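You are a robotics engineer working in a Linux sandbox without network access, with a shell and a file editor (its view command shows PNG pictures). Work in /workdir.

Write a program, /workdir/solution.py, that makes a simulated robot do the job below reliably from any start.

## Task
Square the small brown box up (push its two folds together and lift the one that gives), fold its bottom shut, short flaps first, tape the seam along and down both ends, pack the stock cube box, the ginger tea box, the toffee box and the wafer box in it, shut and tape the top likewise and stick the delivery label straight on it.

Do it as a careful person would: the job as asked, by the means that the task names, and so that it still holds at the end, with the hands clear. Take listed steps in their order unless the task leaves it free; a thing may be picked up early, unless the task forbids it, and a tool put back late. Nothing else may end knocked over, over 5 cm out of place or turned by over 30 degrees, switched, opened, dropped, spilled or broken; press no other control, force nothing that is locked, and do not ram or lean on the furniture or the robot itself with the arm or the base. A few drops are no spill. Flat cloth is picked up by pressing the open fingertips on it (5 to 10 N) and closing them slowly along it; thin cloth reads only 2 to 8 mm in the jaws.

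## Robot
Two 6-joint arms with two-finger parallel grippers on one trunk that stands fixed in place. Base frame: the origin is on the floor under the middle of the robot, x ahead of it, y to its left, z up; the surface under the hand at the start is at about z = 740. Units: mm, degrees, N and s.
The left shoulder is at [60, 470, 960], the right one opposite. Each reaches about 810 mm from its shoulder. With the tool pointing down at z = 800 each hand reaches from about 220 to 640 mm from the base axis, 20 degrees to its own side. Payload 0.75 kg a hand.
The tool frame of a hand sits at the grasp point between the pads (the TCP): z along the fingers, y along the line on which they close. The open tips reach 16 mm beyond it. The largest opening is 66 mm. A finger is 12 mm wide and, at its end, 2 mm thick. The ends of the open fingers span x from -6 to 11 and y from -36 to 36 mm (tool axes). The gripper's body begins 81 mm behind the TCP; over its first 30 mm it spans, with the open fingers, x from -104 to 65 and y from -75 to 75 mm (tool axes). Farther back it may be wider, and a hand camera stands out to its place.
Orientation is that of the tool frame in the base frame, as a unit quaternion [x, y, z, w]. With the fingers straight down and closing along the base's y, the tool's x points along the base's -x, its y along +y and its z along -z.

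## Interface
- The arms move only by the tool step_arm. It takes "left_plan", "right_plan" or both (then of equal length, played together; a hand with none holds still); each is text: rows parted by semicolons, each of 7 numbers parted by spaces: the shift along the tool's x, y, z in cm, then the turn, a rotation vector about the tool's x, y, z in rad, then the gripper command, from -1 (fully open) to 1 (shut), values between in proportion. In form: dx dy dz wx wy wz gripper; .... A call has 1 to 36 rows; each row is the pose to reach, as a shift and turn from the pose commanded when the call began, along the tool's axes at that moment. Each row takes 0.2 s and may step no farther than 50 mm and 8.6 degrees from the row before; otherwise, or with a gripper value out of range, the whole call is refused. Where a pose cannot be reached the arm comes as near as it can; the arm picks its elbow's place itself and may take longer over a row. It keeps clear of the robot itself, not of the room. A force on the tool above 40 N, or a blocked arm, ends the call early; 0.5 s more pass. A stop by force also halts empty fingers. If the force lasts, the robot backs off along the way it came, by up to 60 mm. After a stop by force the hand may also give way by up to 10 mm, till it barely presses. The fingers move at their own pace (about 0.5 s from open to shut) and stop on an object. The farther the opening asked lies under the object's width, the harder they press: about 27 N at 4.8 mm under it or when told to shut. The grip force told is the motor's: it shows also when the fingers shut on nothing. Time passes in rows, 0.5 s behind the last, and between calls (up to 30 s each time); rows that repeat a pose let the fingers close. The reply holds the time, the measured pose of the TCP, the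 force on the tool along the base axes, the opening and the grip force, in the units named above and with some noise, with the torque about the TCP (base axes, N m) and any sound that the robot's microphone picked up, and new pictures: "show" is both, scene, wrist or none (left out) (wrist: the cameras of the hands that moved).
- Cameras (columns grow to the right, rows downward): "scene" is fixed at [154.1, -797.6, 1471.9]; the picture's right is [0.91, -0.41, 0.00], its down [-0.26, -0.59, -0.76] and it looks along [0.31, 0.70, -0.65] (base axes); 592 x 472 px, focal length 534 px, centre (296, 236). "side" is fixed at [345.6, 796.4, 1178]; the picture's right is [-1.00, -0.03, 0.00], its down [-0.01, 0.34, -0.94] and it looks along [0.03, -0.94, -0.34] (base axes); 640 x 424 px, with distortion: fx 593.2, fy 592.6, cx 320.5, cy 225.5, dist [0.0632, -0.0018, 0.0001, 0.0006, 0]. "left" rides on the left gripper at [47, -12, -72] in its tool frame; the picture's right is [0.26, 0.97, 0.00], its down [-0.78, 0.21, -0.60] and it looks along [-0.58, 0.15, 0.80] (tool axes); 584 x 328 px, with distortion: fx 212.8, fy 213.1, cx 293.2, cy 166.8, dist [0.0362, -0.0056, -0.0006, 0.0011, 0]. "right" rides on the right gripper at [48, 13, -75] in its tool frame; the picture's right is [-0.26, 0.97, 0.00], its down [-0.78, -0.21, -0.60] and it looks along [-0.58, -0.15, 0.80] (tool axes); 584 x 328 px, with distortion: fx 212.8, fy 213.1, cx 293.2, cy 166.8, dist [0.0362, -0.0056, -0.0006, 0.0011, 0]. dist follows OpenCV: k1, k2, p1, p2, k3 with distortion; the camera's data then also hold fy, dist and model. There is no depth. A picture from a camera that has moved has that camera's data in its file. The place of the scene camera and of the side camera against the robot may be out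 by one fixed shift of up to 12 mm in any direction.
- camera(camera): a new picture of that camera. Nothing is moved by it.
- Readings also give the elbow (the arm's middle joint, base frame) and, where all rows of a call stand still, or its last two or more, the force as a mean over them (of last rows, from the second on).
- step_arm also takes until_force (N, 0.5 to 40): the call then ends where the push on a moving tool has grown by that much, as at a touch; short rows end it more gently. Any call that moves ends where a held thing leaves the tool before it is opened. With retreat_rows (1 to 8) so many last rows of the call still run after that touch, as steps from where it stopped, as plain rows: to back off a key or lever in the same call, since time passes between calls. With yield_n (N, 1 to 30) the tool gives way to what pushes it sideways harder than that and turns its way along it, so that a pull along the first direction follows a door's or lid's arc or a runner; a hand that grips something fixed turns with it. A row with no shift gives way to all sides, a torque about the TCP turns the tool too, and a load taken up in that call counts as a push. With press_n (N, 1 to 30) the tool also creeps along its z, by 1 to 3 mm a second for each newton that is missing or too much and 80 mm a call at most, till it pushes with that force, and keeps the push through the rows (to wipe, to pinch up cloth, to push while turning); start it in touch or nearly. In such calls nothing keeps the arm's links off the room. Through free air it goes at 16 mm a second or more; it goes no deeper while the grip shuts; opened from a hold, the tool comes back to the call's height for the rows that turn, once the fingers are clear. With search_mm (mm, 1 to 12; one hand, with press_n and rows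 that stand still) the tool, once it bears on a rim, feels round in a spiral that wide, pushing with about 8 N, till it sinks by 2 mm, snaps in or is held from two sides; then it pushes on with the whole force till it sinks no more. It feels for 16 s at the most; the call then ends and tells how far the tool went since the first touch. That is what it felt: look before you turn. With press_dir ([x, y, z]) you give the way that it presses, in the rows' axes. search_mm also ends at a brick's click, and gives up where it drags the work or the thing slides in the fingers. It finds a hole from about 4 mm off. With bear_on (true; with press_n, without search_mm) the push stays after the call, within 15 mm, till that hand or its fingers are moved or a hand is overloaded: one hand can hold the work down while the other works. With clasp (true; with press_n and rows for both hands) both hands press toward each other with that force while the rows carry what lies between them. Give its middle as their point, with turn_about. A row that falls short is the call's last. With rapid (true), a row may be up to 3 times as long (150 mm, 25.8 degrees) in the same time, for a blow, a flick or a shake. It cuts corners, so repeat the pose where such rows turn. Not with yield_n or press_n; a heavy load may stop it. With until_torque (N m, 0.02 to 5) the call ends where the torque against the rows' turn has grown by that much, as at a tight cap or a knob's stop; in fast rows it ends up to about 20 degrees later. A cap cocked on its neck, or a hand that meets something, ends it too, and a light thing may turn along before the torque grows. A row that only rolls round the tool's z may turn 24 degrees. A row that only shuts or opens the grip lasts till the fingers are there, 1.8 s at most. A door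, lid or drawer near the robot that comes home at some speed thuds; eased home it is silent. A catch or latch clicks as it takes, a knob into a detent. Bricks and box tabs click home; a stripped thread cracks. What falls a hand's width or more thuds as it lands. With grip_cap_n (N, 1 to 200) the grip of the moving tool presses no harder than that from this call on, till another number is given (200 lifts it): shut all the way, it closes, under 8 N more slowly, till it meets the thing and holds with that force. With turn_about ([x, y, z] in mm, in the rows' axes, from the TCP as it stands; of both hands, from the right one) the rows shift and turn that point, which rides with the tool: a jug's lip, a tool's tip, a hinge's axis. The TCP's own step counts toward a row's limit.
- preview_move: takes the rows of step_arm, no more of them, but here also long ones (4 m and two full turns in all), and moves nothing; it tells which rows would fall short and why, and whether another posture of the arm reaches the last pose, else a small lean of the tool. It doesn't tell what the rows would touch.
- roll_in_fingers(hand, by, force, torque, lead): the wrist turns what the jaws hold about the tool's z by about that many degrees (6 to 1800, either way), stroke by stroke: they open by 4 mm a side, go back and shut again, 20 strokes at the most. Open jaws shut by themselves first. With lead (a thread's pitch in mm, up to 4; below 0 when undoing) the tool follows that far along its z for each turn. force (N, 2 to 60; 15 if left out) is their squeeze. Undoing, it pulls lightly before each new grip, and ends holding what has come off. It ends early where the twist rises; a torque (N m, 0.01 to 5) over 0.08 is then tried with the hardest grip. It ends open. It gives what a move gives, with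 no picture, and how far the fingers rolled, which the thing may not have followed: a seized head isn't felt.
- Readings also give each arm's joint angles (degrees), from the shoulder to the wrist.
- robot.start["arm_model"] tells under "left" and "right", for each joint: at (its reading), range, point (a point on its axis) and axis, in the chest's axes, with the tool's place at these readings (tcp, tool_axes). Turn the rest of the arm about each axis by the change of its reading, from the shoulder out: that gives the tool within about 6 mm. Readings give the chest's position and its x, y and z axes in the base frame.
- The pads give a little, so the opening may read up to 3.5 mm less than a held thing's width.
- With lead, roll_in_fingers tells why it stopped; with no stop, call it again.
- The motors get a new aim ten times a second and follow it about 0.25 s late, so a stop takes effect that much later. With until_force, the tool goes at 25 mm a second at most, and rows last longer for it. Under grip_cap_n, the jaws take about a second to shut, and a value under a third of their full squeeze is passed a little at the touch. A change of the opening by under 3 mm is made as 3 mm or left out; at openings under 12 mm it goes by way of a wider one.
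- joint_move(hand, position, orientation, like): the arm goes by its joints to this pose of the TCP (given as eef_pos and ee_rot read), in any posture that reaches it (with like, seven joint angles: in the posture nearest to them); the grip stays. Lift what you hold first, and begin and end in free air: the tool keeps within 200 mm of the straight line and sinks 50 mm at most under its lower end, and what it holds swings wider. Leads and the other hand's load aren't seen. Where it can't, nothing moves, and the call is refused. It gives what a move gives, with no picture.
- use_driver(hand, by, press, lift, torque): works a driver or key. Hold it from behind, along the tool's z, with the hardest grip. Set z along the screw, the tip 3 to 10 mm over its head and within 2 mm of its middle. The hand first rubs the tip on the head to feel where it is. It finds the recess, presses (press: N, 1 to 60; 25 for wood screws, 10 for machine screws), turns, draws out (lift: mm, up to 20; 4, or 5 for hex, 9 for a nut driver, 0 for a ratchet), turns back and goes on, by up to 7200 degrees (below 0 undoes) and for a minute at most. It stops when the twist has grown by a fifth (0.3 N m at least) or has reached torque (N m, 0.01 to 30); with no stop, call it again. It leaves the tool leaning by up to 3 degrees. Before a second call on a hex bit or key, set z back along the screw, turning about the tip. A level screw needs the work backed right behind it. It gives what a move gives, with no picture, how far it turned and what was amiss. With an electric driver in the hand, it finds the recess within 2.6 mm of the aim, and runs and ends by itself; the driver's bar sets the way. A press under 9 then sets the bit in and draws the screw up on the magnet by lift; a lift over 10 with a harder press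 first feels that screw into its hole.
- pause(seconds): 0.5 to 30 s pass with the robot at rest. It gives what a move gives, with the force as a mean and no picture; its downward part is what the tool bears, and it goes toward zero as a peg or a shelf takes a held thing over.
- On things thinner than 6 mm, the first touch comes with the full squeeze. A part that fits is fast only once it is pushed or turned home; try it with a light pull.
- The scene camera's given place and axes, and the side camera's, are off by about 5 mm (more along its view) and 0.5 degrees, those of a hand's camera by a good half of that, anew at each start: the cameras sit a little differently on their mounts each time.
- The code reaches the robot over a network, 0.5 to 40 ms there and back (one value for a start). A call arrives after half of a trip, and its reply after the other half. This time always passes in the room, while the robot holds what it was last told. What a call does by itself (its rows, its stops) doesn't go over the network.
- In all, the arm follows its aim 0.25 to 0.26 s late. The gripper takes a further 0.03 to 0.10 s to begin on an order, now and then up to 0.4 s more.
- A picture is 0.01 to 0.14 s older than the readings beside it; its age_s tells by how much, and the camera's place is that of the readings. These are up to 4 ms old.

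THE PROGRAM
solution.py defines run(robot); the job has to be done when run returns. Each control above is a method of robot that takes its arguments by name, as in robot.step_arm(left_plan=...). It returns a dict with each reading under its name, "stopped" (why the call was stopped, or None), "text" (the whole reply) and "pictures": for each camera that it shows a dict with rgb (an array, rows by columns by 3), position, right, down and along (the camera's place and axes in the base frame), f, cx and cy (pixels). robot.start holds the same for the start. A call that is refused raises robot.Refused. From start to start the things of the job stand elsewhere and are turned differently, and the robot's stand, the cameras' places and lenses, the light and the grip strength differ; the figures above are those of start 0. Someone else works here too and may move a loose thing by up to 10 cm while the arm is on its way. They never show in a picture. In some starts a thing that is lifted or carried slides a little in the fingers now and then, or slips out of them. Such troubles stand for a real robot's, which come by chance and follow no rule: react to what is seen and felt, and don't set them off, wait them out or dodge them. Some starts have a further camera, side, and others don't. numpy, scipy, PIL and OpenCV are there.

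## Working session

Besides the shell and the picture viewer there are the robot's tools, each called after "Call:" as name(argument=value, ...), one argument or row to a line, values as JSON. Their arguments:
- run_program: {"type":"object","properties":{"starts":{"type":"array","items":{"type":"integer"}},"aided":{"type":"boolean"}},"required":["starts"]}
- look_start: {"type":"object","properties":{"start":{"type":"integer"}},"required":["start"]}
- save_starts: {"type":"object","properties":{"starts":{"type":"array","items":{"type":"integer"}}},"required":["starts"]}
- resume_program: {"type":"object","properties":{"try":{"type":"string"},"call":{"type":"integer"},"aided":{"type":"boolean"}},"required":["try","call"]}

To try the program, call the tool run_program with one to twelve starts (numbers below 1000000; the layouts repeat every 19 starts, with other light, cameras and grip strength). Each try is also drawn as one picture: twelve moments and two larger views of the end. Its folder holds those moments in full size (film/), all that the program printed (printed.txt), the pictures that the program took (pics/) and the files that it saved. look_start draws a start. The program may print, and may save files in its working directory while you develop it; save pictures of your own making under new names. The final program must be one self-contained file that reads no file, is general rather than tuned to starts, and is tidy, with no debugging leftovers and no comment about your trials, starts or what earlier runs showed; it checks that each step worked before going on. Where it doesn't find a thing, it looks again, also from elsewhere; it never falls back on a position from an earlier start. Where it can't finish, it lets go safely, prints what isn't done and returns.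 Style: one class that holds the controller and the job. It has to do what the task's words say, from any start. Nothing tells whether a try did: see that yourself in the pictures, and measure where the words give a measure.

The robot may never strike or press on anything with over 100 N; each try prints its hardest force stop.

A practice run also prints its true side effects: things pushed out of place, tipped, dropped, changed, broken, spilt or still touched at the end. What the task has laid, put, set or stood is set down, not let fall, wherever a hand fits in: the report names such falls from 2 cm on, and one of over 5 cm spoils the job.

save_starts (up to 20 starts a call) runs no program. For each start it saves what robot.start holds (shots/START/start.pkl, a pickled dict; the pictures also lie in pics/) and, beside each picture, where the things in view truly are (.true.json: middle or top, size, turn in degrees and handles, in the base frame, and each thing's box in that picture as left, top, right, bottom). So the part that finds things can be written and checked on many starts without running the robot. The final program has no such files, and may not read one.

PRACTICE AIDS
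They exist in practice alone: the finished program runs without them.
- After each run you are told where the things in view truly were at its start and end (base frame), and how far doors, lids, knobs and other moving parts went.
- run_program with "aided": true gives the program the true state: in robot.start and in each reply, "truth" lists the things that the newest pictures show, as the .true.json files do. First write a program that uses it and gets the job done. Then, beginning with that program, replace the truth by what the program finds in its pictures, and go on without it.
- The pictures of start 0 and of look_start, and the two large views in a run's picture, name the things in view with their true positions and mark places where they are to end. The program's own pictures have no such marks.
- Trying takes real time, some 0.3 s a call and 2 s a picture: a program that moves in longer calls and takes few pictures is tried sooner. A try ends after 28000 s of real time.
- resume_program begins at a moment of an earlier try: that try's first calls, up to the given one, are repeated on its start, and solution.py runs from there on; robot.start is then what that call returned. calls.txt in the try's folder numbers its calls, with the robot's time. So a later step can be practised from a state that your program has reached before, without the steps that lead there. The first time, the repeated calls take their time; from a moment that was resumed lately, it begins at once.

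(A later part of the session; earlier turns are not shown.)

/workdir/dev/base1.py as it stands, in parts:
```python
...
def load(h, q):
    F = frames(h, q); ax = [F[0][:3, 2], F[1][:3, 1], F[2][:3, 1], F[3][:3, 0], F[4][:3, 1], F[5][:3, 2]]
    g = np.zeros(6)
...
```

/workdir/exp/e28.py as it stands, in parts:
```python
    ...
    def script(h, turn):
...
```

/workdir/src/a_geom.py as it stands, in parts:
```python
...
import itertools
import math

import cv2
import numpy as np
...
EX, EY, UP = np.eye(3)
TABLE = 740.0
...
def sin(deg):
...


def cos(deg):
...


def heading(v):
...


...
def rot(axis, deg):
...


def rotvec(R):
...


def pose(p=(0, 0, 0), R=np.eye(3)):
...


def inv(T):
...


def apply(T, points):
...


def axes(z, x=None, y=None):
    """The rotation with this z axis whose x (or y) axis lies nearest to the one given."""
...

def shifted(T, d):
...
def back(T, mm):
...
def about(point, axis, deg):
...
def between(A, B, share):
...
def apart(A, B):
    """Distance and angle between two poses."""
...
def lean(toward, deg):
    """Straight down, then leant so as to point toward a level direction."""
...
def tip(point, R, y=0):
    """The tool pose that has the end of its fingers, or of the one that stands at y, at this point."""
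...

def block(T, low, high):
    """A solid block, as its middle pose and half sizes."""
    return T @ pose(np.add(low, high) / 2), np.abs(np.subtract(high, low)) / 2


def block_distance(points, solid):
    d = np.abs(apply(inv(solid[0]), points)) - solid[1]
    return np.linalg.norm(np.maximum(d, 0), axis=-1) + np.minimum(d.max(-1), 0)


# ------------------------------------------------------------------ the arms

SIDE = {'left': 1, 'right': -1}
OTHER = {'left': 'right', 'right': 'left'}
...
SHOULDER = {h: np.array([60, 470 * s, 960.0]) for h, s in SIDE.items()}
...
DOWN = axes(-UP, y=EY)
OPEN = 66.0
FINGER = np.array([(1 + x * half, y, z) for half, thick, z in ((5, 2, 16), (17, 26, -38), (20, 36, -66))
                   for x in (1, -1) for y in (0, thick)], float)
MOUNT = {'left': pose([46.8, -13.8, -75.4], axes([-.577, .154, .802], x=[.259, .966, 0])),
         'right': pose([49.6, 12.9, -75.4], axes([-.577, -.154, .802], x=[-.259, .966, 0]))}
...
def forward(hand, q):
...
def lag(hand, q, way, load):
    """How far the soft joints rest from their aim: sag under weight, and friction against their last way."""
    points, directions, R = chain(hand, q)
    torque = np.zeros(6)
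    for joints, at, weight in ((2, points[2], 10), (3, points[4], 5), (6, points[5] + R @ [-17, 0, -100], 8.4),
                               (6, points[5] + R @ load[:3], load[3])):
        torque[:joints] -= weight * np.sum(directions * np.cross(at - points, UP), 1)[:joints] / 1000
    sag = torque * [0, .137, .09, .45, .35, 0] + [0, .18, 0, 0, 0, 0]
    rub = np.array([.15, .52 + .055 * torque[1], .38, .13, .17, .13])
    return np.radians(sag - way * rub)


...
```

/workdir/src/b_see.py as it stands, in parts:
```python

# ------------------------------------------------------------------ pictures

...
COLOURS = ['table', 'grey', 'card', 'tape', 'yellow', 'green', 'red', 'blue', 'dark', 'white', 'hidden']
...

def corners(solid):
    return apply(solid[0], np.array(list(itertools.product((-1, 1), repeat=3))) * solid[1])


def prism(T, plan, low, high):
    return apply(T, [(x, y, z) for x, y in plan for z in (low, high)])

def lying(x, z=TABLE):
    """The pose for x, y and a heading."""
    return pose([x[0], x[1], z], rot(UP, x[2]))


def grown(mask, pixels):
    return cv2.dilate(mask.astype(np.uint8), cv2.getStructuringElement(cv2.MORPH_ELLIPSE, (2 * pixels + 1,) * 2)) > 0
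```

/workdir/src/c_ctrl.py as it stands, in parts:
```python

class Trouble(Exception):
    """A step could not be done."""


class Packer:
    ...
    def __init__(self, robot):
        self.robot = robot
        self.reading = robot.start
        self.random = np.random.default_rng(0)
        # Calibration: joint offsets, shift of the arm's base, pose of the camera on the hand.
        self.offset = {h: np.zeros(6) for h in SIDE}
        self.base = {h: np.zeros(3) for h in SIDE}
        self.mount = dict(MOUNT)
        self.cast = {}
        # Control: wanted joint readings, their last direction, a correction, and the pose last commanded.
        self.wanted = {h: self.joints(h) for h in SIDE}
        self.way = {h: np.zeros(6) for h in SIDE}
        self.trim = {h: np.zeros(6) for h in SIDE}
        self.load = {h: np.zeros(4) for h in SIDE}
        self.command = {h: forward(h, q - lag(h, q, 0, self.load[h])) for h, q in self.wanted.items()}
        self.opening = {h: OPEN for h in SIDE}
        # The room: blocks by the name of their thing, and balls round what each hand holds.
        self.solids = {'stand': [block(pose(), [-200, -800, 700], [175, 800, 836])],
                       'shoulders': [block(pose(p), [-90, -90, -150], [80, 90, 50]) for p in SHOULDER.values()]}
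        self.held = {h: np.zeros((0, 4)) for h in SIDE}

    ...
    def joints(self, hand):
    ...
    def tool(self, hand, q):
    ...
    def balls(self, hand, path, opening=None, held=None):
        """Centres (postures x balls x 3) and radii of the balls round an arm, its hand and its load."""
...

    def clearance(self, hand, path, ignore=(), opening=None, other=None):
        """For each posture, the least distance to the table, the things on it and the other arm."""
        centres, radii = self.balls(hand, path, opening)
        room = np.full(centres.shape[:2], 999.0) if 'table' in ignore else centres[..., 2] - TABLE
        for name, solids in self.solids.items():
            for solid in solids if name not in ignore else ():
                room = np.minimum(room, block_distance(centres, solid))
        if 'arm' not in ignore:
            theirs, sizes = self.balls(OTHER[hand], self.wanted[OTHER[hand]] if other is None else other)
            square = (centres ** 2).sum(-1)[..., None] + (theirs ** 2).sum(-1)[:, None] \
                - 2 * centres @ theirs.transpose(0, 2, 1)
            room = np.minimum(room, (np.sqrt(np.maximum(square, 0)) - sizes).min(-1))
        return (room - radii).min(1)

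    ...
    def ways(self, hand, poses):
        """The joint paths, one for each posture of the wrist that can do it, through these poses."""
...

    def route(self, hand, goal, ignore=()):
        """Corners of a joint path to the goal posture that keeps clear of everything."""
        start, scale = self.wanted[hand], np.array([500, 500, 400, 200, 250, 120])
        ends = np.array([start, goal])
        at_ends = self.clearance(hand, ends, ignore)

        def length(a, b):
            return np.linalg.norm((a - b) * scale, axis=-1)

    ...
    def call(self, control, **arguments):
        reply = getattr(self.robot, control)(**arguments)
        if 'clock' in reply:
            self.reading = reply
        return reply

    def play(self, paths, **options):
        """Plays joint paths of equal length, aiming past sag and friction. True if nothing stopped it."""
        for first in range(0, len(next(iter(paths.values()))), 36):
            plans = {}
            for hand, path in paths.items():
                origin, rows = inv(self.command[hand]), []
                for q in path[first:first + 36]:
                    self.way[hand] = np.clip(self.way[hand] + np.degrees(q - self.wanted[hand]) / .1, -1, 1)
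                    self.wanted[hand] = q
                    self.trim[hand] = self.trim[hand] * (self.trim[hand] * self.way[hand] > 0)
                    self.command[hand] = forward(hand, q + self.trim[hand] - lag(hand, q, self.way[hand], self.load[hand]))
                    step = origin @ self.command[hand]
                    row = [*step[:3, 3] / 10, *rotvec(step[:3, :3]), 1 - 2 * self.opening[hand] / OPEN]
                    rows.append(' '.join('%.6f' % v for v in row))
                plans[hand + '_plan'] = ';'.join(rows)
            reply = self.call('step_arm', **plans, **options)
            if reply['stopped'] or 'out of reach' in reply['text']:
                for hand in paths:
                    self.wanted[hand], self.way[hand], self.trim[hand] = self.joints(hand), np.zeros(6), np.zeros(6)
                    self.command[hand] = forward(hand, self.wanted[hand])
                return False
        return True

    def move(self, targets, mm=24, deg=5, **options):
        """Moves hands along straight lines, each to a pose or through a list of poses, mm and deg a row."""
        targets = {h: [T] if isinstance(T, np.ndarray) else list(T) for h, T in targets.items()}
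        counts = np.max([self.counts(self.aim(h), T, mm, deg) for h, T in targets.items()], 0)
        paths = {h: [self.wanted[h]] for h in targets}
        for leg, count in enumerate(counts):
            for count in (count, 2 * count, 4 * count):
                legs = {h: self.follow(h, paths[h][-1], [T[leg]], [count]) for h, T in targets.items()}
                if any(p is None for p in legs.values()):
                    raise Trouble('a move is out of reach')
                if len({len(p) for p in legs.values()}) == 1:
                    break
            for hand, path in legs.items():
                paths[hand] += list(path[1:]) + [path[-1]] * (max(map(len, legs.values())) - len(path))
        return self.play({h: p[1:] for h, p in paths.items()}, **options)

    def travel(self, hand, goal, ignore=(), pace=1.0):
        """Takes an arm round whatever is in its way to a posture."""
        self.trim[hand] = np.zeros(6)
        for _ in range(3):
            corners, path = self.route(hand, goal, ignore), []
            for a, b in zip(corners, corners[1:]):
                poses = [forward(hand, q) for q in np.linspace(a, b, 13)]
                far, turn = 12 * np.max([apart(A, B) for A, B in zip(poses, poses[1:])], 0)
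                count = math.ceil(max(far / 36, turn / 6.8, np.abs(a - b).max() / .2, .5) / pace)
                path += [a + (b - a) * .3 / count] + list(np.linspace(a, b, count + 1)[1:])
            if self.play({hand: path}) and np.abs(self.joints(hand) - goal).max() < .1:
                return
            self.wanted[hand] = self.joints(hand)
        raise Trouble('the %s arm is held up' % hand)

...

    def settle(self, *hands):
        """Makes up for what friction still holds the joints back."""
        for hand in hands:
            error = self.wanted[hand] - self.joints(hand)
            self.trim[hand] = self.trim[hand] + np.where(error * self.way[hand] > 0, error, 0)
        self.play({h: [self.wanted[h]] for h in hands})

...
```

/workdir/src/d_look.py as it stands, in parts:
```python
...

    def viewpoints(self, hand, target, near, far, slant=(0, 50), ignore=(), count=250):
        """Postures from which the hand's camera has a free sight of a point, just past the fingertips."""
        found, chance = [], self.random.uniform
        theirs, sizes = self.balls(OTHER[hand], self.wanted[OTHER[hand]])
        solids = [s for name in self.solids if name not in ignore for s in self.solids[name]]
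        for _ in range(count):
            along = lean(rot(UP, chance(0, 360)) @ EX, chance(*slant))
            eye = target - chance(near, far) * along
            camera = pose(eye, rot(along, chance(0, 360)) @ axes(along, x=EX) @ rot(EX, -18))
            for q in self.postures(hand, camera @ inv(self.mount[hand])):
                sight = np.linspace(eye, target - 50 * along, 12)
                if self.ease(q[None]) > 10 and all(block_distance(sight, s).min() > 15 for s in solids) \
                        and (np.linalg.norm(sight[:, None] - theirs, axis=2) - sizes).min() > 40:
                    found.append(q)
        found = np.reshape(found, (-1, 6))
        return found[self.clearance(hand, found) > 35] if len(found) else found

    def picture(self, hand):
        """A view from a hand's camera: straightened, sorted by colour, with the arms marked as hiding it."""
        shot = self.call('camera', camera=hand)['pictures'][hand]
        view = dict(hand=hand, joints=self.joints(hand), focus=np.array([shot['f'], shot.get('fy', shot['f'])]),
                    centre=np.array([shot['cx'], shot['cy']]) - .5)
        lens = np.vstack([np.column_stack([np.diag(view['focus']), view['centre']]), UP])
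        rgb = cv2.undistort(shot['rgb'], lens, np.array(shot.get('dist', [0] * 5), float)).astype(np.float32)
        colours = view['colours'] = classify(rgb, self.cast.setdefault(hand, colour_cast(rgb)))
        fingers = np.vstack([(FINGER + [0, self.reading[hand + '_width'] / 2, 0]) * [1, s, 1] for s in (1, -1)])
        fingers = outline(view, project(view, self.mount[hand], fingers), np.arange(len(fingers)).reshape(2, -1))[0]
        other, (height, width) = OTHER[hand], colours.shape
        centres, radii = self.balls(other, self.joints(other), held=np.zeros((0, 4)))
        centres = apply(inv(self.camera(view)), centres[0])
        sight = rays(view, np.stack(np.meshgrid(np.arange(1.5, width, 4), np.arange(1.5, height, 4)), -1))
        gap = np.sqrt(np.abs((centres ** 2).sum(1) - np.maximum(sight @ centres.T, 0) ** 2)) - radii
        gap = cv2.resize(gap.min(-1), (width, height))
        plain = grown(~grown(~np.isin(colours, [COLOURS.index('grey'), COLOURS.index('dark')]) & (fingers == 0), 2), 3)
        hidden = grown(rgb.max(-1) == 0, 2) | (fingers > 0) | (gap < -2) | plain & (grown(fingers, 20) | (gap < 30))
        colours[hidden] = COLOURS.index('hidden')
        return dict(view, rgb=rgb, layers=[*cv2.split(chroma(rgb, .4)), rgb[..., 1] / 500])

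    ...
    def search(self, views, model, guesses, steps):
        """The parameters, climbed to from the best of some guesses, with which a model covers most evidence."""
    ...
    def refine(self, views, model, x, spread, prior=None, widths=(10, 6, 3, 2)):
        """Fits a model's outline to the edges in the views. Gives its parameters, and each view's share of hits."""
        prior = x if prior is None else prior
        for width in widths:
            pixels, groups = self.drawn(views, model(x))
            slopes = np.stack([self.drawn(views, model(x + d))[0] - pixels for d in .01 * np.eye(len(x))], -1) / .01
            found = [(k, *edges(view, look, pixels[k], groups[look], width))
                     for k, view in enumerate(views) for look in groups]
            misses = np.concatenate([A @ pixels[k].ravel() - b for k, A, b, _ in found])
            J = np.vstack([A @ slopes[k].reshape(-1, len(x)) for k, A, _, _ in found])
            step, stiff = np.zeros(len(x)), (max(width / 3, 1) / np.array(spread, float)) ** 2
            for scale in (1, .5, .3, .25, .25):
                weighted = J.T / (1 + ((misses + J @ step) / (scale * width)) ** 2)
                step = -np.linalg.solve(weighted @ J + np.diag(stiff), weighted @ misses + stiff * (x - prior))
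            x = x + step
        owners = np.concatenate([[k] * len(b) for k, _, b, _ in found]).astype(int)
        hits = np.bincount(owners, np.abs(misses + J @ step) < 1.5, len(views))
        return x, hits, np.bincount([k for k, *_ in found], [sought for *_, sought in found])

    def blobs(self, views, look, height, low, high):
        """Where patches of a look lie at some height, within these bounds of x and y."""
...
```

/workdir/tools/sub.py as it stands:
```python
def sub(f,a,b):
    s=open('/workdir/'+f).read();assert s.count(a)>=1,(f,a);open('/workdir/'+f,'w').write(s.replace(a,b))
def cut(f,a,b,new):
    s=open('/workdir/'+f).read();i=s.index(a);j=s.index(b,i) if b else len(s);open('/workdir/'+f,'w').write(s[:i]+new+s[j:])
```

```bash
cd /workdir && cp -r src src_old && python3 - <<'EOF'
exec(open('tools/sub.py').read())
sub('src/a_geom.py',"sag = torque * [0, .137, .09, .45, .35, 0] + [0, .18, 0, 0, 0, 0]","sag = torque * [0, .15, .09, .45, .3, 0] + [0, .3, 0, 0, 0, 0]")
sub('src/a_geom.py',"(20, 36, -66))","(20, 46, -66))")
sub('src/a_geom.py','''def block(T, low''','''def lying(x, z=TABLE):
    """The pose for x, y and a heading."""
    return pose([x[0], x[1], z], rot(UP, x[2]))


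def block(T, low''')
sub('src/a_geom.py','''def block_distance''','''def corners(solid):
    return apply(solid[0], np.array(list(itertools.product((-1, 1), repeat=3))) * solid[1])


def block_distance''')
sub('src/a_geom.py','''

# ------------------------------------------------------------------ the arms''','''

def gap(solid, others):
    """The least distance from a block to some others."""
    grid = np.array(list(itertools.product(np.linspace(-1, 1, 9), np.linspace(-1, 1, 7), (-1, 0, 1))))
    return min((block_distance(apply(solid[0], grid * solid[1]), other).min() for other in others), default=999)


# ------------------------------------------------------------------ the arms''')
cut('src/b_see.py','def corners','def grown','')
EOF
cat > src/b_box.py <<'EOF'

# ------------------------------------------------------------------ the box

FAR, LEFT, NEAR, RIGHT = range(4)
OVER = pose(R=rot(EY, 180))
BOX_HEIGHT = {'inverted': 866.3, 'upright': 792.5}
TOP = 53.5


def hinge(side, angle=0.0, skew=0.0):
    """An upper flap in the frame of the standing box: x inward, y along its crease, z along the flap."""
    x, y, z = rot(UP, 90 * side) @ ([76.75, 0, 51] if side % 2 else [111.75, 0, 47])
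    turn = 180 + 90 * side - (0 if side % 2 else skew)
    return pose([x + y * sin(skew), y * cos(skew), z], rot(UP, turn) @ rot(EY, angle))


def box_pose(stance, x):
    """The frame of the squared box: in its middle, x along the seam, z through the end that is worked on."""
    if stance == 'tube':
        return lying(x, TABLE + 1.75 + 76.75 * cos(x[3])) @ pose(R=axes(-EX, y=-UP))
    return lying(x, BOX_HEIGHT[stance])


def box_solids(stance, x):
    """Walls and flaps of the squared box. x: its place and heading, its skew, and how far its flaps are folded."""
    B, solids = box_pose(stance, x), []
    for side in range(4):
        half = 110 if side % 2 else 74
        wall = B @ hinge(side, 0, x[3])
        below = (51 if side % 2 else 47) * 2 + (3 if stance == 'upright' else 76)
        solids.append(block(wall, [-1.75, -half - 1, -below], [1.75, half + 1, 0]))
        solids.append(block(wall @ pose(R=rot(EY, x[4 + side])), [-1.75, -half, 0], [1.75, half, 76]))
    return solids
EOF
cat > src/b_things.py <<'EOF'

# ------------------------------------------------------------------ the things
# A thing is known by a vector x that begins with its place on the table and its heading.
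# Its model is a dict from looks (see evidence) to convex shapes, each given by its corners.

CARD = 'card tape/yellow green red blue'
GOODS = {'stock cube box': ('yellow', (75, 48, 30)), 'ginger tea box': ('green', (80, 52, 40)),
         'toffee box': ('red', (78, 50, 32)), 'wafer box': ('blue', (80, 54, 38))}
FACES = ([0, 1, 2], [0, 2, 1], [1, 2, 0])
GUN_HEIGHT, FEEDER_HEIGHT = 769, 815.3
ROLLER = np.array([141, -49, 0.])
GUN_GRIP = tip([-34, -18, -18], axes(lean(EX, 19), y=-EY))
GUN_BALLS = np.array([(35, 11, 0, 58), (95, -25, 0, 36), (135, -42, 0, 32), (-70, -18, -5, 24), (-105, -18, -5, 24),
                      (-138, -18, -5, 24)], float)


def flat_model(x):
    """The flat carton about its middle: x from its left fold to its right one, y toward its top flaps."""
    sheets = [(-184, 7, -35, 12, 124), (-33, 12.5, 183, 12.5, 128), (-184, 1, 34, 1, 128), (36, 1, 184, 4, 124)]
    shapes = [apply(lying(x), [(u, s * half, z) for u, z in ((left, low), (right, high)) for s in (1, -1)])
              for left, low, right, high, half in sheets]
    return {CARD: shapes + [corners(block(lying(x), [-183, -123, 4], [183, 123, 7]))]}


def flat_solids(x):
    return [block(lying(x), [-185, -128, 0], [185, 128, 13])]


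def goods_solids(name, x):
    """One of the goods; x[3] tells on which face it lies."""
    half = np.array(GOODS[name][1])[FACES[round(x[3])]] / 2
    return [(lying(x, TABLE + half[2]), half)]


def goods_look(name):
    others = [colour for colour, _ in GOODS.values() if colour != GOODS[name][0]]
    return GOODS[name][0] + '/white ' + ' '.join(others)


def gun_model(G):
    """The tape gun: x from its handle to its roller, z along the axis of the roll."""
    def disc(radius, low, high):
        return apply(G, [(36 + radius * cos(a), 9.5 + radius * sin(a), z) for a in range(0, 360, 15) for z in (low, high)])
    handle = [(x, -18 + s * y, t * z) for x in (-152.5, -23) for y, z in ((11, 11), (7, 16))
              for s in (1, -1) for t in (1, -1)]
    return {'tape red/card white': [disc(54.3, -24, 24)], 'red/white': [disc(37, 25, 26), apply(G, handle)]}


def gun_solids(x):
    G = lying(x, GUN_HEIGHT)
    roll = [block(G @ pose([36, 10, 0], rot(UP, a)), [-50, -27, -29], [50, 27, 29]) for a in (0, 60, 120)]
    return roll + [block(G, [-154, -30, -29], [-20, -6, 16]), block(G, [80, -62, -29], [154, 10, 27])]


def label_solid(L):
    return block(L, [-57, -38, 0], [57, 38, 0])


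def feeder_solids(x):
    return [block(lying(x, FEEDER_HEIGHT), [-33, -60, -75], [85, 60, -1]), label_solid(lying(x, FEEDER_HEIGHT))]


def leaflet_solids(x, depth=150):
    return [block(lying(x) @ pose(R=rot(EY, 25)), [0, -212, 0], [depth, 212, 300])]


def thing(solids, look, height, distance, slant, model=None, extras=()):
    """How to see a thing: at what height to aim, from how far, how slanted, and the spread of its further numbers."""
    return dict(solids=solids, look=look, height=height, distance=distance, slant=slant, spread=[40, 40, 20, *extras],
                model=model or (lambda x: {look: [corners(solid) for solid in solids(x)]}))


THINGS = {
    'flat': thing(flat_solids, CARD, 750, (330, 450), (0, 35), flat_model),
    'tube': thing(partial(box_solids, 'tube'), CARD, 820, (340, 480), (25, 55), extras=[20, 2, 2, 2, 2]),
    'inverted': thing(partial(box_solids, 'inverted'), CARD, 870, (380, 480), (45, 65), extras=[4, 15, 15, 15, 15]),
    'upright': thing(partial(box_solids, 'upright'), CARD, 820, (340, 460), (40, 60), extras=[1, 15, 15, 15, 15]),
    'tape gun': thing(gun_solids, 'tape/', 780, (200, 290), (0, 30), lambda x: gun_model(lying(x, GUN_HEIGHT))),
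    'feeder': thing(feeder_solids, 'white/', FEEDER_HEIGHT, (180, 280), (0, 40),
                    lambda x: {'white/': [corners(feeder_solids(x)[1])]}),
    'label': thing(lambda x: [label_solid(lying(x, BOX_HEIGHT['upright'] + TOP + 1))], 'white/', 846, (190, 290), (0, 45)),
    'leaflet': thing(leaflet_solids, 'white/', 800, (400, 500), (20, 60),
                     lambda x: {'white/card tape grey': [corners(leaflet_solids(x, 0)[0])]}),
    **{name: thing(partial(goods_solids, name), goods_look(name), 765, (190, 290), (0, 30), extras=[.01])
       for name in GOODS}}
STANCES = ('flat', 'tube', 'inverted', 'upright')
EOF
sed -i 's/^import math$/import math\nfrom functools import partial/; /^from scipy.optimize/d' src/a_geom.py
cat > src/b_ways.py <<'EOF'

# ------------------------------------------------------------------ how the hands do each thing

def squaring_stop(x, y, slant, side):
    """The shut left hand at the flat carton's left fold: above, down, pushing, giving way as the wall rises, off."""
    F = lying(x) @ pose([-185, 0, 0])
    steps = [(-10, 55, slant), (-10, -2.5, slant), (10, -2.5, slant), (32, 10, 36), (51, 25, 43), (20, 32, 43), (-70, 125, 43)]
    return [F @ tip([u, y, z], axes(lean(EX, a), x=side * EY)) for u, z, a in steps]


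def squaring_lift(x, y, side):
    """The open right hand: one pad pushes the right fold and lifts it, then both tips bend the tube past square."""
    def arc(angle, pivot, radius, height=0.0):
        return pivot + radius * cos(angle), height + (radius - height) * sin(angle)
    steps = [(379, 70), (379, 3), (360, 3.5), *[arc(a, 210, 150, 3.5) for a in (6, 12, 20, 30)],
             arc(45, 213, 150, 3.5), arc(60, 213, 150, 3.5), arc(75, 242, 148), arc(90, 268, 146), arc(90, 270, 140),
             arc(105, 272, 139), arc(120, 274, 140), arc(135, 276, 142),
             *[arc(a, 275, 152) for a in (125, 113, 101, 90)], (300, 160), (320, 215)]
    F = lying(x) @ pose([-185, 0, 0])
    return [F @ tip([u, y, z], axes(lean(-EX, 6), y=side * EX), 33 * side) for u, z in steps]


def squared(x):
    """The tube that squaring makes of a flat carton."""
    return np.r_[apply(lying(x), [9, 0, 0])[:2], x[2] + 90, 11, np.zeros(4)]


def standing_up(x, B, along, slant, side):
    """A pinch on the upper one of the tube's bottom flaps, and the way that stands the tube at B by it."""
    L, flap = box_pose('tube', x), hinge(RIGHT, 0, x[3]) @ pose([0, along, 30])
    lifting, hanging = (flap @ pose(R=rot(EY, a)) @ tip([0, 0, 0], axes(lean(-EY, slant), y=side * EX)) for a in (-18, 0))
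    way = [(L, 880, 0), (between(L, B, .4), 935, .5), (B, 925, 1), (B, B[2, 3], 1)]
    way = [pose([*T[:2, 3], z], T[:3, :3]) @ between(lifting, hanging, share) for T, z, share in way]
    return [back(L @ lifting, 65), L @ lifting, *way, back(way[-1], 80)]


def folding(B, crease, along, side, short):
    """The shut hand folds a flap by bearing on its edge with the fingers' flank; a short one far past level."""
    steps = [(a, 36, sink, 77) for a, sink in ((0, -40), (0, -4), (3, 8), (15, 8), (30, 6), (45, 5), (60, 4))]
    steps += [(76, 18, 3, 76)] + ([(92, 5, 2, 72), (112, 5, 2, 68), (130, 5, 2, 66)] if short else [(91, -15, 8, 74)])
    poses = []
    for angle, tilt, sink, radius in steps:
        point = rot(EY, angle) @ [0, along, radius] - rot(EY, max(angle, tilt + 23)) @ [4.5, 0, 22] - sink * UP
        poses.append(B @ crease @ tip(point, rot(EY, tilt) @ axes(-UP, y=side * EX)))
    return poses


def folding_left(B, crease):
    """The open left hand, nearly level, folds the left flap by its edge and draws back."""
    steps = [(0, 12, -35), (0, 12, -4), (3, 12, 9), (15, 13, 9), (30, 16, 7), (45, 19, 6), (60, 23, 5), (76, 27, 4),
             (92, 31, 4), (76, 27, 4), (60, 23, 5), (50, 20, -20), (25, 30, -55)]
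    return [B @ crease @ pose(rot(EY, a) @ [0, 0, 76] - sink * UP, axes(lean(EX, 90 - pitch), x=UP)) @ pose([13.5, 0, 6])
            for a, pitch, sink in steps]


def holding_short(B):
    """The open right hand holds both short flaps down: a tip on the far one, a flank on the near one."""
    return [B @ tip([x, -36, z], axes(lean(EX, 25), x=EY), 33) for x, z in ((52, 170), (52, 80), (48, 43))]


def holding_long(B, crease, side):
    """The open left hand closes the left flap and ends with a fingertip on each long flap."""
    R = rot(UP, 38) @ axes(lean(-EY, 48), y=side * EX)
    return [B @ tip(apply(crease, rot(EY, a) @ [-3, 5, 56]) + z * UP, R, 33 * side)
            for a, z in ((36, 45), (36, 2), (60, -2), (75, -5), (90, -22))]


def taping(B, x, z, slope):
    """The gun's pose with its roller at x, z on the seam and its length sloping by so many degrees."""
    R = axes(-EY, x=EX * cos(slope) - UP * sin(slope))
    return B @ pose([x, 1, z] - R @ ROLLER, R)


def clasping(hand, B, z, away):
    """An open hand against a long wall, its large camera up."""
    return B @ tip([0, SIDE[hand] * (78.5 + away), z], axes(lean(-SIDE[hand] * EY, 81), x=-UP))


def turning_over(hand, B, E, turn, spread):
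    """One hand's part in turning the box over from B to E. It holds with spread fingers, or shut as a pivot."""
    def at(F, angle, away):
        point, inward = [0, SIDE[hand] * (78.5 + away), -22], -SIDE[hand] * EY
        R = axes(lean(inward, 90 - 9 * cos(angle)), x=UP) if spread else \
            rot(EY, -turn * angle) @ axes(lean(inward, 82), x=rot(EY, turn * (angle - 100)) @ -UP)
        return F @ pose(R=rot(EY, turn * angle)) @ tip(point, R)
    high = [pose([*between(B, E, .5)[:2, 3], 942], between(B, E, k / 12)[:3, :3]) for k in range(13)]
    return [at(B, 0, away) for away in (40, 8, -6.5)] + [at(F, 15 * k, -6.5) for k, F in enumerate(high)] \
        + [at(shifted(E, z * UP), 180, away) for z, away in ((20, -6.5), (0, -6.5), (0, 12), (25, 45))]


def spreading(hand, B):
    """An open hand hooks over a long flap and bends it outward."""
    inward = -SIDE[hand] * EY
    return [B @ tip(apply(hinge(2 - SIDE[hand], a), [0, 0, 77]) + 14 * lean(inward, 68) + 6 * lean(inward, 158) + z * UP,
                    axes(lean(inward, 50), x=-UP))
            for a, z in ((0, 40), (0, 4), (-3, -6), (-20, -6), (-40, -4), (-58, -3), (-35, 5), (-20, 50))]


def raising(hand, B, start):
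    """An open hand pushes a long flap that leans outward by start a little past upright."""
    return [B @ tip(apply(hinge(2 - SIDE[hand], a), [-away, 0, 55]), axes(lean(-SIDE[hand] * EY, 70), x=-UP))
            for a, away in ((start - 5, 30), (start, 4), (0, 4), (22, 4), (-5, 35))]


def packing(B, half, column, row, tilt):
    """The pose of one of the goods as it touches the box's floor, tipped on its inner edge."""
    edge = pose([44.5 * column, row * (68 - 2 * half[1]), -45], rot(EX, row * tilt))
    return B @ edge @ pose([0, row * half[1], half[2]])


def label_grip(turn, pitch=18):
    """The pinch on the label's free end, in the label's frame."""
    return about([-43, 0, 0], EY, pitch - 18) @ tip([-43, 0, 0], rot(UP, turn) @ axes(lean(EX, 72), y=UP))
EOF
python3 - <<'EOF'
exec(open('/workdir/tools/sub.py').read())
f='src/c_ctrl.py'
cut(f,"        # The room:","    # ----------","""        # The room: each thing's numbers and blocks, balls round what each hand holds, and the hands that are at work.
        self.known = {}
        self.stance = 'flat'
        self.solids = {'stand': [block(pose(), [-200, -800, 700], [175, 800, 836])],
                       'shoulders': [block(pose(p), [-90, -90, -150], [80, 90, 50]) for p in SHOULDER.values()]}
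        self.held = {h: np.zeros((0, 4)) for h in SIDE}
        self.holding = {}
        self.busy = set()
        self.heard = ''
        # The job: where the box is shut and where it is filled, where the gun belongs, and what is packed.
        self.bench = self.filling = self.gun_home = None
        self.packed = []

""")
sub(f,"""    def clearance(self, hand, path, ignore=(), opening=None, other=None):""","""    def obstacles(self, ignore=()):
        return [solid for name in self.solids if name not in ignore for solid in self.solids[name]]

    def arm_gap(self, hand, path):
        \"\"\"For each posture, the distance to the other arm.\"\"\"
        (centres, radii), (theirs, sizes) = self.balls(hand, path), self.balls(OTHER[hand], self.wanted[OTHER[hand]])
        square = (centres ** 2).sum(-1)[..., None] + (theirs[0] ** 2).sum(-1) - 2 * centres @ theirs[0].T
        return ((np.sqrt(np.maximum(square, 0)) - sizes).min(-1) - radii).min(1)

    def clearance(self, hand, path, ignore=(), opening=None):""")
cut(f,"        for name, solids in self.solids.items():","    # ------","""        for solid in self.obstacles(ignore):
            room = np.minimum(room, block_distance(centres, solid))
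        room = (room - radii).min(1)
        return room if 'arm' in ignore else np.minimum(room, self.arm_gap(hand, path) - 15)

""")
sub(f,"    def route(self",'''    def rate(self, hand, poses, ignore=(), opening=None):
        """The merit (BEST at most) of the best joint path through poses, and that path."""
        best = (-999, None)
        for path in self.ways(hand, poses):
            ease, room = self.ease(path), self.clearance(hand, path, (*ignore, 'arm'), opening).min()
            merit = min(ease, 15) + min(room, 12) + 4 * min(ease - 4, 0) + 4 * min(room - 1, 0)
            merit -= .3 * np.abs(path[0] - self.wanted[hand]).sum()
            best = max(best, (merit, path), key=lambda r: r[0])
        return best

    @staticmethod
    def best(options, merit):
        """Of options (cost, ...), the one whose merit less its cost is greatest, without its cost; and its merit."""
        score, found = -9999, (None, -999)
        for cost, *option in sorted(options, key=lambda o: o[0]):
            if score >= BEST - 2 - cost:
                break
            value = merit(*option)
            if value - cost > score:
                score, found = value - cost, (option, value)
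        return found

    def choose(self, hand, script, options, ignore=(), opening=None):
        """The poses that a script gives for the best of its options, and their merit."""
        option, merit = self.best(options, lambda *o: self.rate(hand, script(*o), ignore, opening)[0])
        return script(*option), merit

    def route(self''')
sub(f,"""            self.reading = reply
""","""            self.reading = reply
        self.heard += ''.join(line for line in reply['text'].split('\\n') if line.startswith('heard'))
""")
cut(f,"    def play(self","    def move(self",'''    def play(self, paths, **options):
        """Plays joint paths of equal length, aiming past sag and friction."""
        first = 0
        while first < len(next(iter(paths.values()))):
            plans = {hand + '_plan': self.rows(hand, path[first:first + 36]) for hand, path in paths.items()}
            reply = self.call('step_arm', **plans, **options)
            if not reply['stopped'] and 'out of reach' not in reply['text']:
                first += 36
                continue
            for hand in paths:
                self.wanted[hand], self.way[hand], self.trim[hand] = self.joints(hand), np.zeros(6), np.zeros(6)
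                self.command[hand] = forward(hand, self.wanted[hand])
            row = re.search(r'row (\\d+).*held thing left', reply['text'])
            if not row or self.holding.keys() & paths.keys():
                raise Trouble('a move ended early: %s' % (reply['stopped'] or 'it was out of reach'))
            first += int(row[1])

    def rows(self, hand, path):
        origin, rows = inv(self.command[hand]), []
        for q in path:
            self.way[hand] = np.clip(self.way[hand] + np.degrees(q - self.wanted[hand]) / .1, -1, 1)
            self.wanted[hand] = q
            self.trim[hand] = self.trim[hand] * (self.trim[hand] * self.way[hand] > 0)
            self.command[hand] = forward(hand, q + self.trim[hand] - lag(hand, q, self.way[hand], self.load[hand]))
            step = origin @ self.command[hand]
            row = [*step[:3, 3] / 10, *rotvec(step[:3, :3]), 1 - 2 * self.opening[hand] / OPEN]
            rows.append(' '.join('%.6f' % v for v in row))
        return ';'.join(rows)

''')
sub(f,"        return self.play({h: p[1:]","        self.play({h: p[1:]")
cut(f,"    def travel(self","    def settle",'''    def travel(self, hand, goal, ignore=()):
        """Takes an arm round whatever is in its way to a posture, more slowly if it carries something."""
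        self.trim[hand] = np.zeros(6)
        stops, path, pace = self.route(hand, goal, ignore), [], .65 if hand in self.holding else 1
        for a, b in zip(stops, stops[1:]):
            poses = [forward(hand, q) for q in np.linspace(a, b, 13)]
            far, turn = 12 * np.max([apart(A, B) for A, B in zip(poses, poses[1:])], 0)
            count = math.ceil(max(far / 36, turn / 6.8, np.abs(a - b).max() / .2, .5) / pace)
            path += [a + (b - a) * k / count for k in (.3, *range(1, count), count - .3, count)]
        self.play({hand: path + [goal]})

    def park(self, hand):
        rest = pose([300, 450 * SIDE[hand], 1090], rot(EY, -25) @ DOWN)
        postures = [q for roll in range(0, 360, 45) for q in self.postures(hand, rest @ pose(R=rot(UP, roll)))]
        self.travel(hand, min(postures, key=lambda q: np.abs(q - self.wanted[hand]).sum()))

    def reach(self, hand, poses, ignore=()):
        """Travels to the first of some poses, in the posture from which the rest are best followed."""
        merit, path = self.rate(hand, poses, ignore)
        if merit < WORST:
            raise Trouble('the %s hand cannot get at its work' % hand)
        if OTHER[hand] not in self.busy and self.arm_gap(hand, path).min() < 50:
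            self.park(OTHER[hand])
        self.travel(hand, path[0])

''')
sub(f,"class Trouble","BEST, GOOD, WORST = 27, 8, -25\n\n\nclass Trouble")
sub('src/a_geom.py',"import math\n","import math\nimport re\n")
f='src/d_look.py'
cut(f,"    def viewpoints","    def picture",'''    def viewpoints(self, hand, target, distance, slant, ignore=(), fan=180, count=300):
        """Postures from which the hand's camera has a free sight of a point, just past the fingertips."""
        found, chance, solids = [], self.random.uniform, self.obstacles(ignore)
        theirs, sizes = self.balls(OTHER[hand], self.wanted[OTHER[hand]])
        for _ in range(count):
            along = lean(rot(UP, heading(target - SHOULDER[hand]) + chance(-fan, fan)) @ EX, chance(*slant))
            eye = target - chance(*distance) * along
            camera = pose(eye, rot(along, chance(0, 360)) @ axes(along, x=EX) @ rot(EX, -17))
            postures = [q for q in self.postures(hand, camera @ inv(self.mount[hand])) if self.ease(q[None]) > 10]
            sight = np.linspace(eye, target - 70 * along, 12)
            if postures and (np.linalg.norm(sight[:, None] - theirs, axis=2) - sizes).min() > 30 \\
                    and all(block_distance(sight, solid).min() > 15 for solid in solids):
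                found += postures
        found = np.reshape(found, (-1, 6))
        return found[(self.clearance(hand, found, opening=OPEN) > 35) & (found[:, 2] < 2.5)] if len(found) else found

''')
sub(f,"""        hidden = grown(rgb.max(-1) == 0, 2) | (fingers > 0) | (gap < -2) | plain & (grown(fingers, 20) | (gap < 30))
        colours[hidden] = COLOURS.index('hidden')
""","""        vivid = np.isin(colours, [COLOURS.index(name) for name in ('yellow', 'green', 'red', 'blue')])
        hidden = ~vivid & ((fingers > 0) | (beside < -2)) | plain & (grown(fingers, 20) | (beside < 30))
        colours[hidden | grown(rgb.max(-1) == 0, 2)] = COLOURS.index('hidden')
""")
sub(f,"        gap = np.sqrt(np.abs((centres","        beside = np.sqrt(np.abs((centres")
sub(f,"        gap = cv2.resize(gap.min(-1)","        beside = cv2.resize(beside.min(-1)")
sub(f,"""        return x, hits, np.bincount([k for k, *_ in found], [sought for *_, sought in found])""","""        sought = np.bincount([k for k, *_ in found], [sought for *_, sought in found])
        return x, hits, sought, np.sqrt(np.diag(np.linalg.inv(weighted @ J + np.diag(stiff))))""")
sub(f,"""Fits a model's outline to the edges in the views. Gives its parameters, and each view's share of hits.\"\"\"""","""Fits a model's outline to the edges in the views.

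        Gives its numbers, for each view how many edge points it hit and sought, and how unsure each number is.
        \"\"\"""")
EOF
cat > src/e_find.py <<'EOF'

    # -------------------------------------------------------------- finding things

    def note(self, name, x):
        """Keeps what is known of a thing; the box is one thing in whichever stance."""
        self.known[name] = np.array(x, float)
        if name in STANCES:
            self.stance = name
        if name != 'label':
            self.solids['box' if name in STANCES else name] = THINGS[name]['solids'](self.known[name])

    def fit(self, views, name, guesses):
        """A thing's numbers as some views show them, and whether its outline matches them well."""
        model, spread = THINGS[name]['model'], np.array(THINGS[name]['spread'])
        x = self.search(views, model, guesses, np.r_[20, 20, 10, np.where(spread[3:] > 10, 24, 0)])
        prior = np.where(spread > 10, x, x if name in GOODS else guesses[0])
        x, hits, sought, doubt = self.refine(views, model, x, spread, prior)
        return x, hits.sum() > max(.5 * sought.sum(), 12) and doubt[:3].max() < 2

    def spot(self, views, name, low, high, headings, extras=()):
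        """Guesses at a thing's numbers, from the patches of its colour between two corners of the table."""
        patches = self.blobs(views, THINGS[name]['look'], THINGS[name]['height'], low, high)
        return [np.r_[p, a, extras] for p in patches for a in headings]

    def see(self, hand, name, here=False, tries=4):
        """Finds a thing anew with a hand's camera: from where that is, if here, and else or then from elsewhere."""
        kind, before, views = THINGS[name], self.known[name], []
        x = before
        for attempt in range(tries):
            if attempt or not here:
                if attempt > 1 and OTHER[hand] not in self.busy:
                    self.park(OTHER[hand])
                places = self.viewpoints(hand, np.r_[x[:2], kind['height']], np.add(kind['distance'], [0, 60 * attempt]),
                                         np.add(kind['slant'], [0, 5 * attempt]),
                                         ('box' if name in (*STANCES, 'label') else name,),
                                         22 + 15 * attempt if name in BOX_HEIGHT else 180)
                places = [q for q in places if all(apart(self.tool(hand, q), self.tool(hand, view['joints']))[1] > 35
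                                                   for view in views)]
                if not places:
                    continue
                self.opening[hand] = OPEN
                self.travel(hand, min(places, key=lambda q: np.abs(q - self.wanted[hand]).sum()))
            views = views[-1:] + [self.picture(hand)]
            turns = (0, 45, 90, 135) if name in GOODS else before[2] + np.array([-25, 0, 25])
            guesses = [before] + [guess for face in (range(3) if name in GOODS and attempt else [None])
                                  for guess in self.spot(views, name, before[:2] - 130 - 60 * attempt, before[:2] + 130 + 60 * attempt,
                                                         turns, before[3:] if face is None else face)]
            x, sure = self.fit(views, name, guesses)
            if sure:
                self.note(name, x)
                return x
        raise Trouble('the %s is not to be seen' % ('box' if name in STANCES else name))

    def adjust(self, views, x, widths):
        """Fits the flat carton's place and the errors of both arms and their cameras to views of the carton."""
        def model(x):
            for hand, errors in zip(SIDE, x[3:].reshape(2, 15)):
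                self.offset[hand], self.base[hand] = np.radians(errors[:6]), errors[6:9]
                self.mount[hand] = shifted(MOUNT[hand], errors[9:12]) @ pose(R=cv2.Rodrigues(np.radians(errors[12:]))[0])
            return flat_model(x)
        spread = [1e4] * 3 + [.8, .8, .8, 3, 3, 3, 12, 5, 5, 5, 4, 4, .3, .3, .3] * 2
        x, hits, sought, _ = self.refine(views, model, x, spread, np.r_[x[:3], np.zeros(30)], widths)
        model(x)
        return x, hits / np.maximum(sought, 1)

    def overview(self, shift):
        """Pictures of the whole table from both hands, high above it."""
        def above(hand, pitch):
            R = rot(EY, -pitch) @ rot(UP, -15 * SIDE[hand]) @ DOWN
            return pose([310 + 2 * pitch, 230 * SIDE[hand] - 100 + shift, 1110], R)
        views = []
        for hand in sorted(SIDE, key=lambda h: -self.arm_gap(h, self.postures(h, above(h, -5))[0])[0]):
            self.reach(hand, [above(hand, -5), above(hand, 15)])
        for pitch in (-5, 15):
            self.move({hand: [above(hand, pitch)] * 2 for hand in SIDE})
            views += [self.picture(hand) for hand in SIDE]
        return views

    def tour(self, hand, target, count=7):
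        """Pictures of a point from postures that differ as much as they can."""
        places, chosen, views = self.viewpoints(hand, target, (200, 430), (0, 55), ('unseen',), count=1200), [self.wanted[hand]], []
        for _ in range(min(count, len(places))):
            chosen.append(places[np.linalg.norm((places[:, None] - chosen) * [2, 2, 2, 1, 1.5, .7], axis=2).min(1).argmax()])
        chosen = chosen[1:]
        while chosen:
            self.travel(hand, chosen.pop(np.argmin([np.abs(q - self.wanted[hand]).sum() for q in chosen])))
            views.append(self.picture(hand))
        return views

    def survey(self):
        """Calibrates both arms on the flat carton's outline, and finds everything on the table."""
        self.solids['unseen'] = [block(pose(), [175, -800, 700], [900, 600, 830]), block(pose(), [640, -800, 700], [900, 600, 1050])]
        views = self.overview(self.random.uniform(-60, 60) if self.cast else 0)
        guesses = self.spot(views, 'flat', (120, -600), (680, 100), range(-135, -40, 30))
        if not guesses:
            raise Trouble('the flat box is not to be seen')
        x = np.r_[self.search(views, flat_model, guesses, [24, 24, 12]), np.zeros(30)]
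        x, _ = self.adjust(views, x, (40, 30, 20, 10, 5, 3))
        for hand in SIDE:
            self.park(OTHER[hand])
            views += self.tour(hand, apply(lying(x), [-60 * SIDE[hand], 0, 0]))
        x, shares = self.adjust(views, x, (30, 20, 10, 5, 3, 2, 2))
        if np.sort(shares)[2] < .45:
            raise Trouble('the pictures of the flat box do not agree')
        self.note('flat', x[:3])
        areas = {'tape gun': ((200, -850), (780, -200), (-30, 0, 30, 60)), 'feeder': ((380, -150), (780, 450), (-30, 0, 30)),
                 'leaflet': ((550, -750), (1100, 250), (-30, 0, 30)),
                 **{name: ((170, -220), (740, 480), (0, 45, 90, 135), 0) for name in GOODS}}
        for name, area in areas.items():
            guesses, model = self.spot(views[:4], name, *area), THINGS[name]['model']
            if not guesses and name != 'leaflet':
                raise Trouble('the %s is not to be seen' % name)
            if name == 'feeder':
                model = lambda x: {**THINGS['feeder']['model'](x), 'dark/white grey': [corners(feeder_solids(x)[0])]}
            if guesses:
                rough = self.search(views[:4], model, guesses, np.r_[24, 24, 12, np.zeros(len(guesses[0]) - 3)])
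                self.note(name, self.fit(views, name, [rough])[0])
        del self.solids['unseen']
        self.gun_home = self.known['tape gun']
EOF
```

```text
(no output)
```

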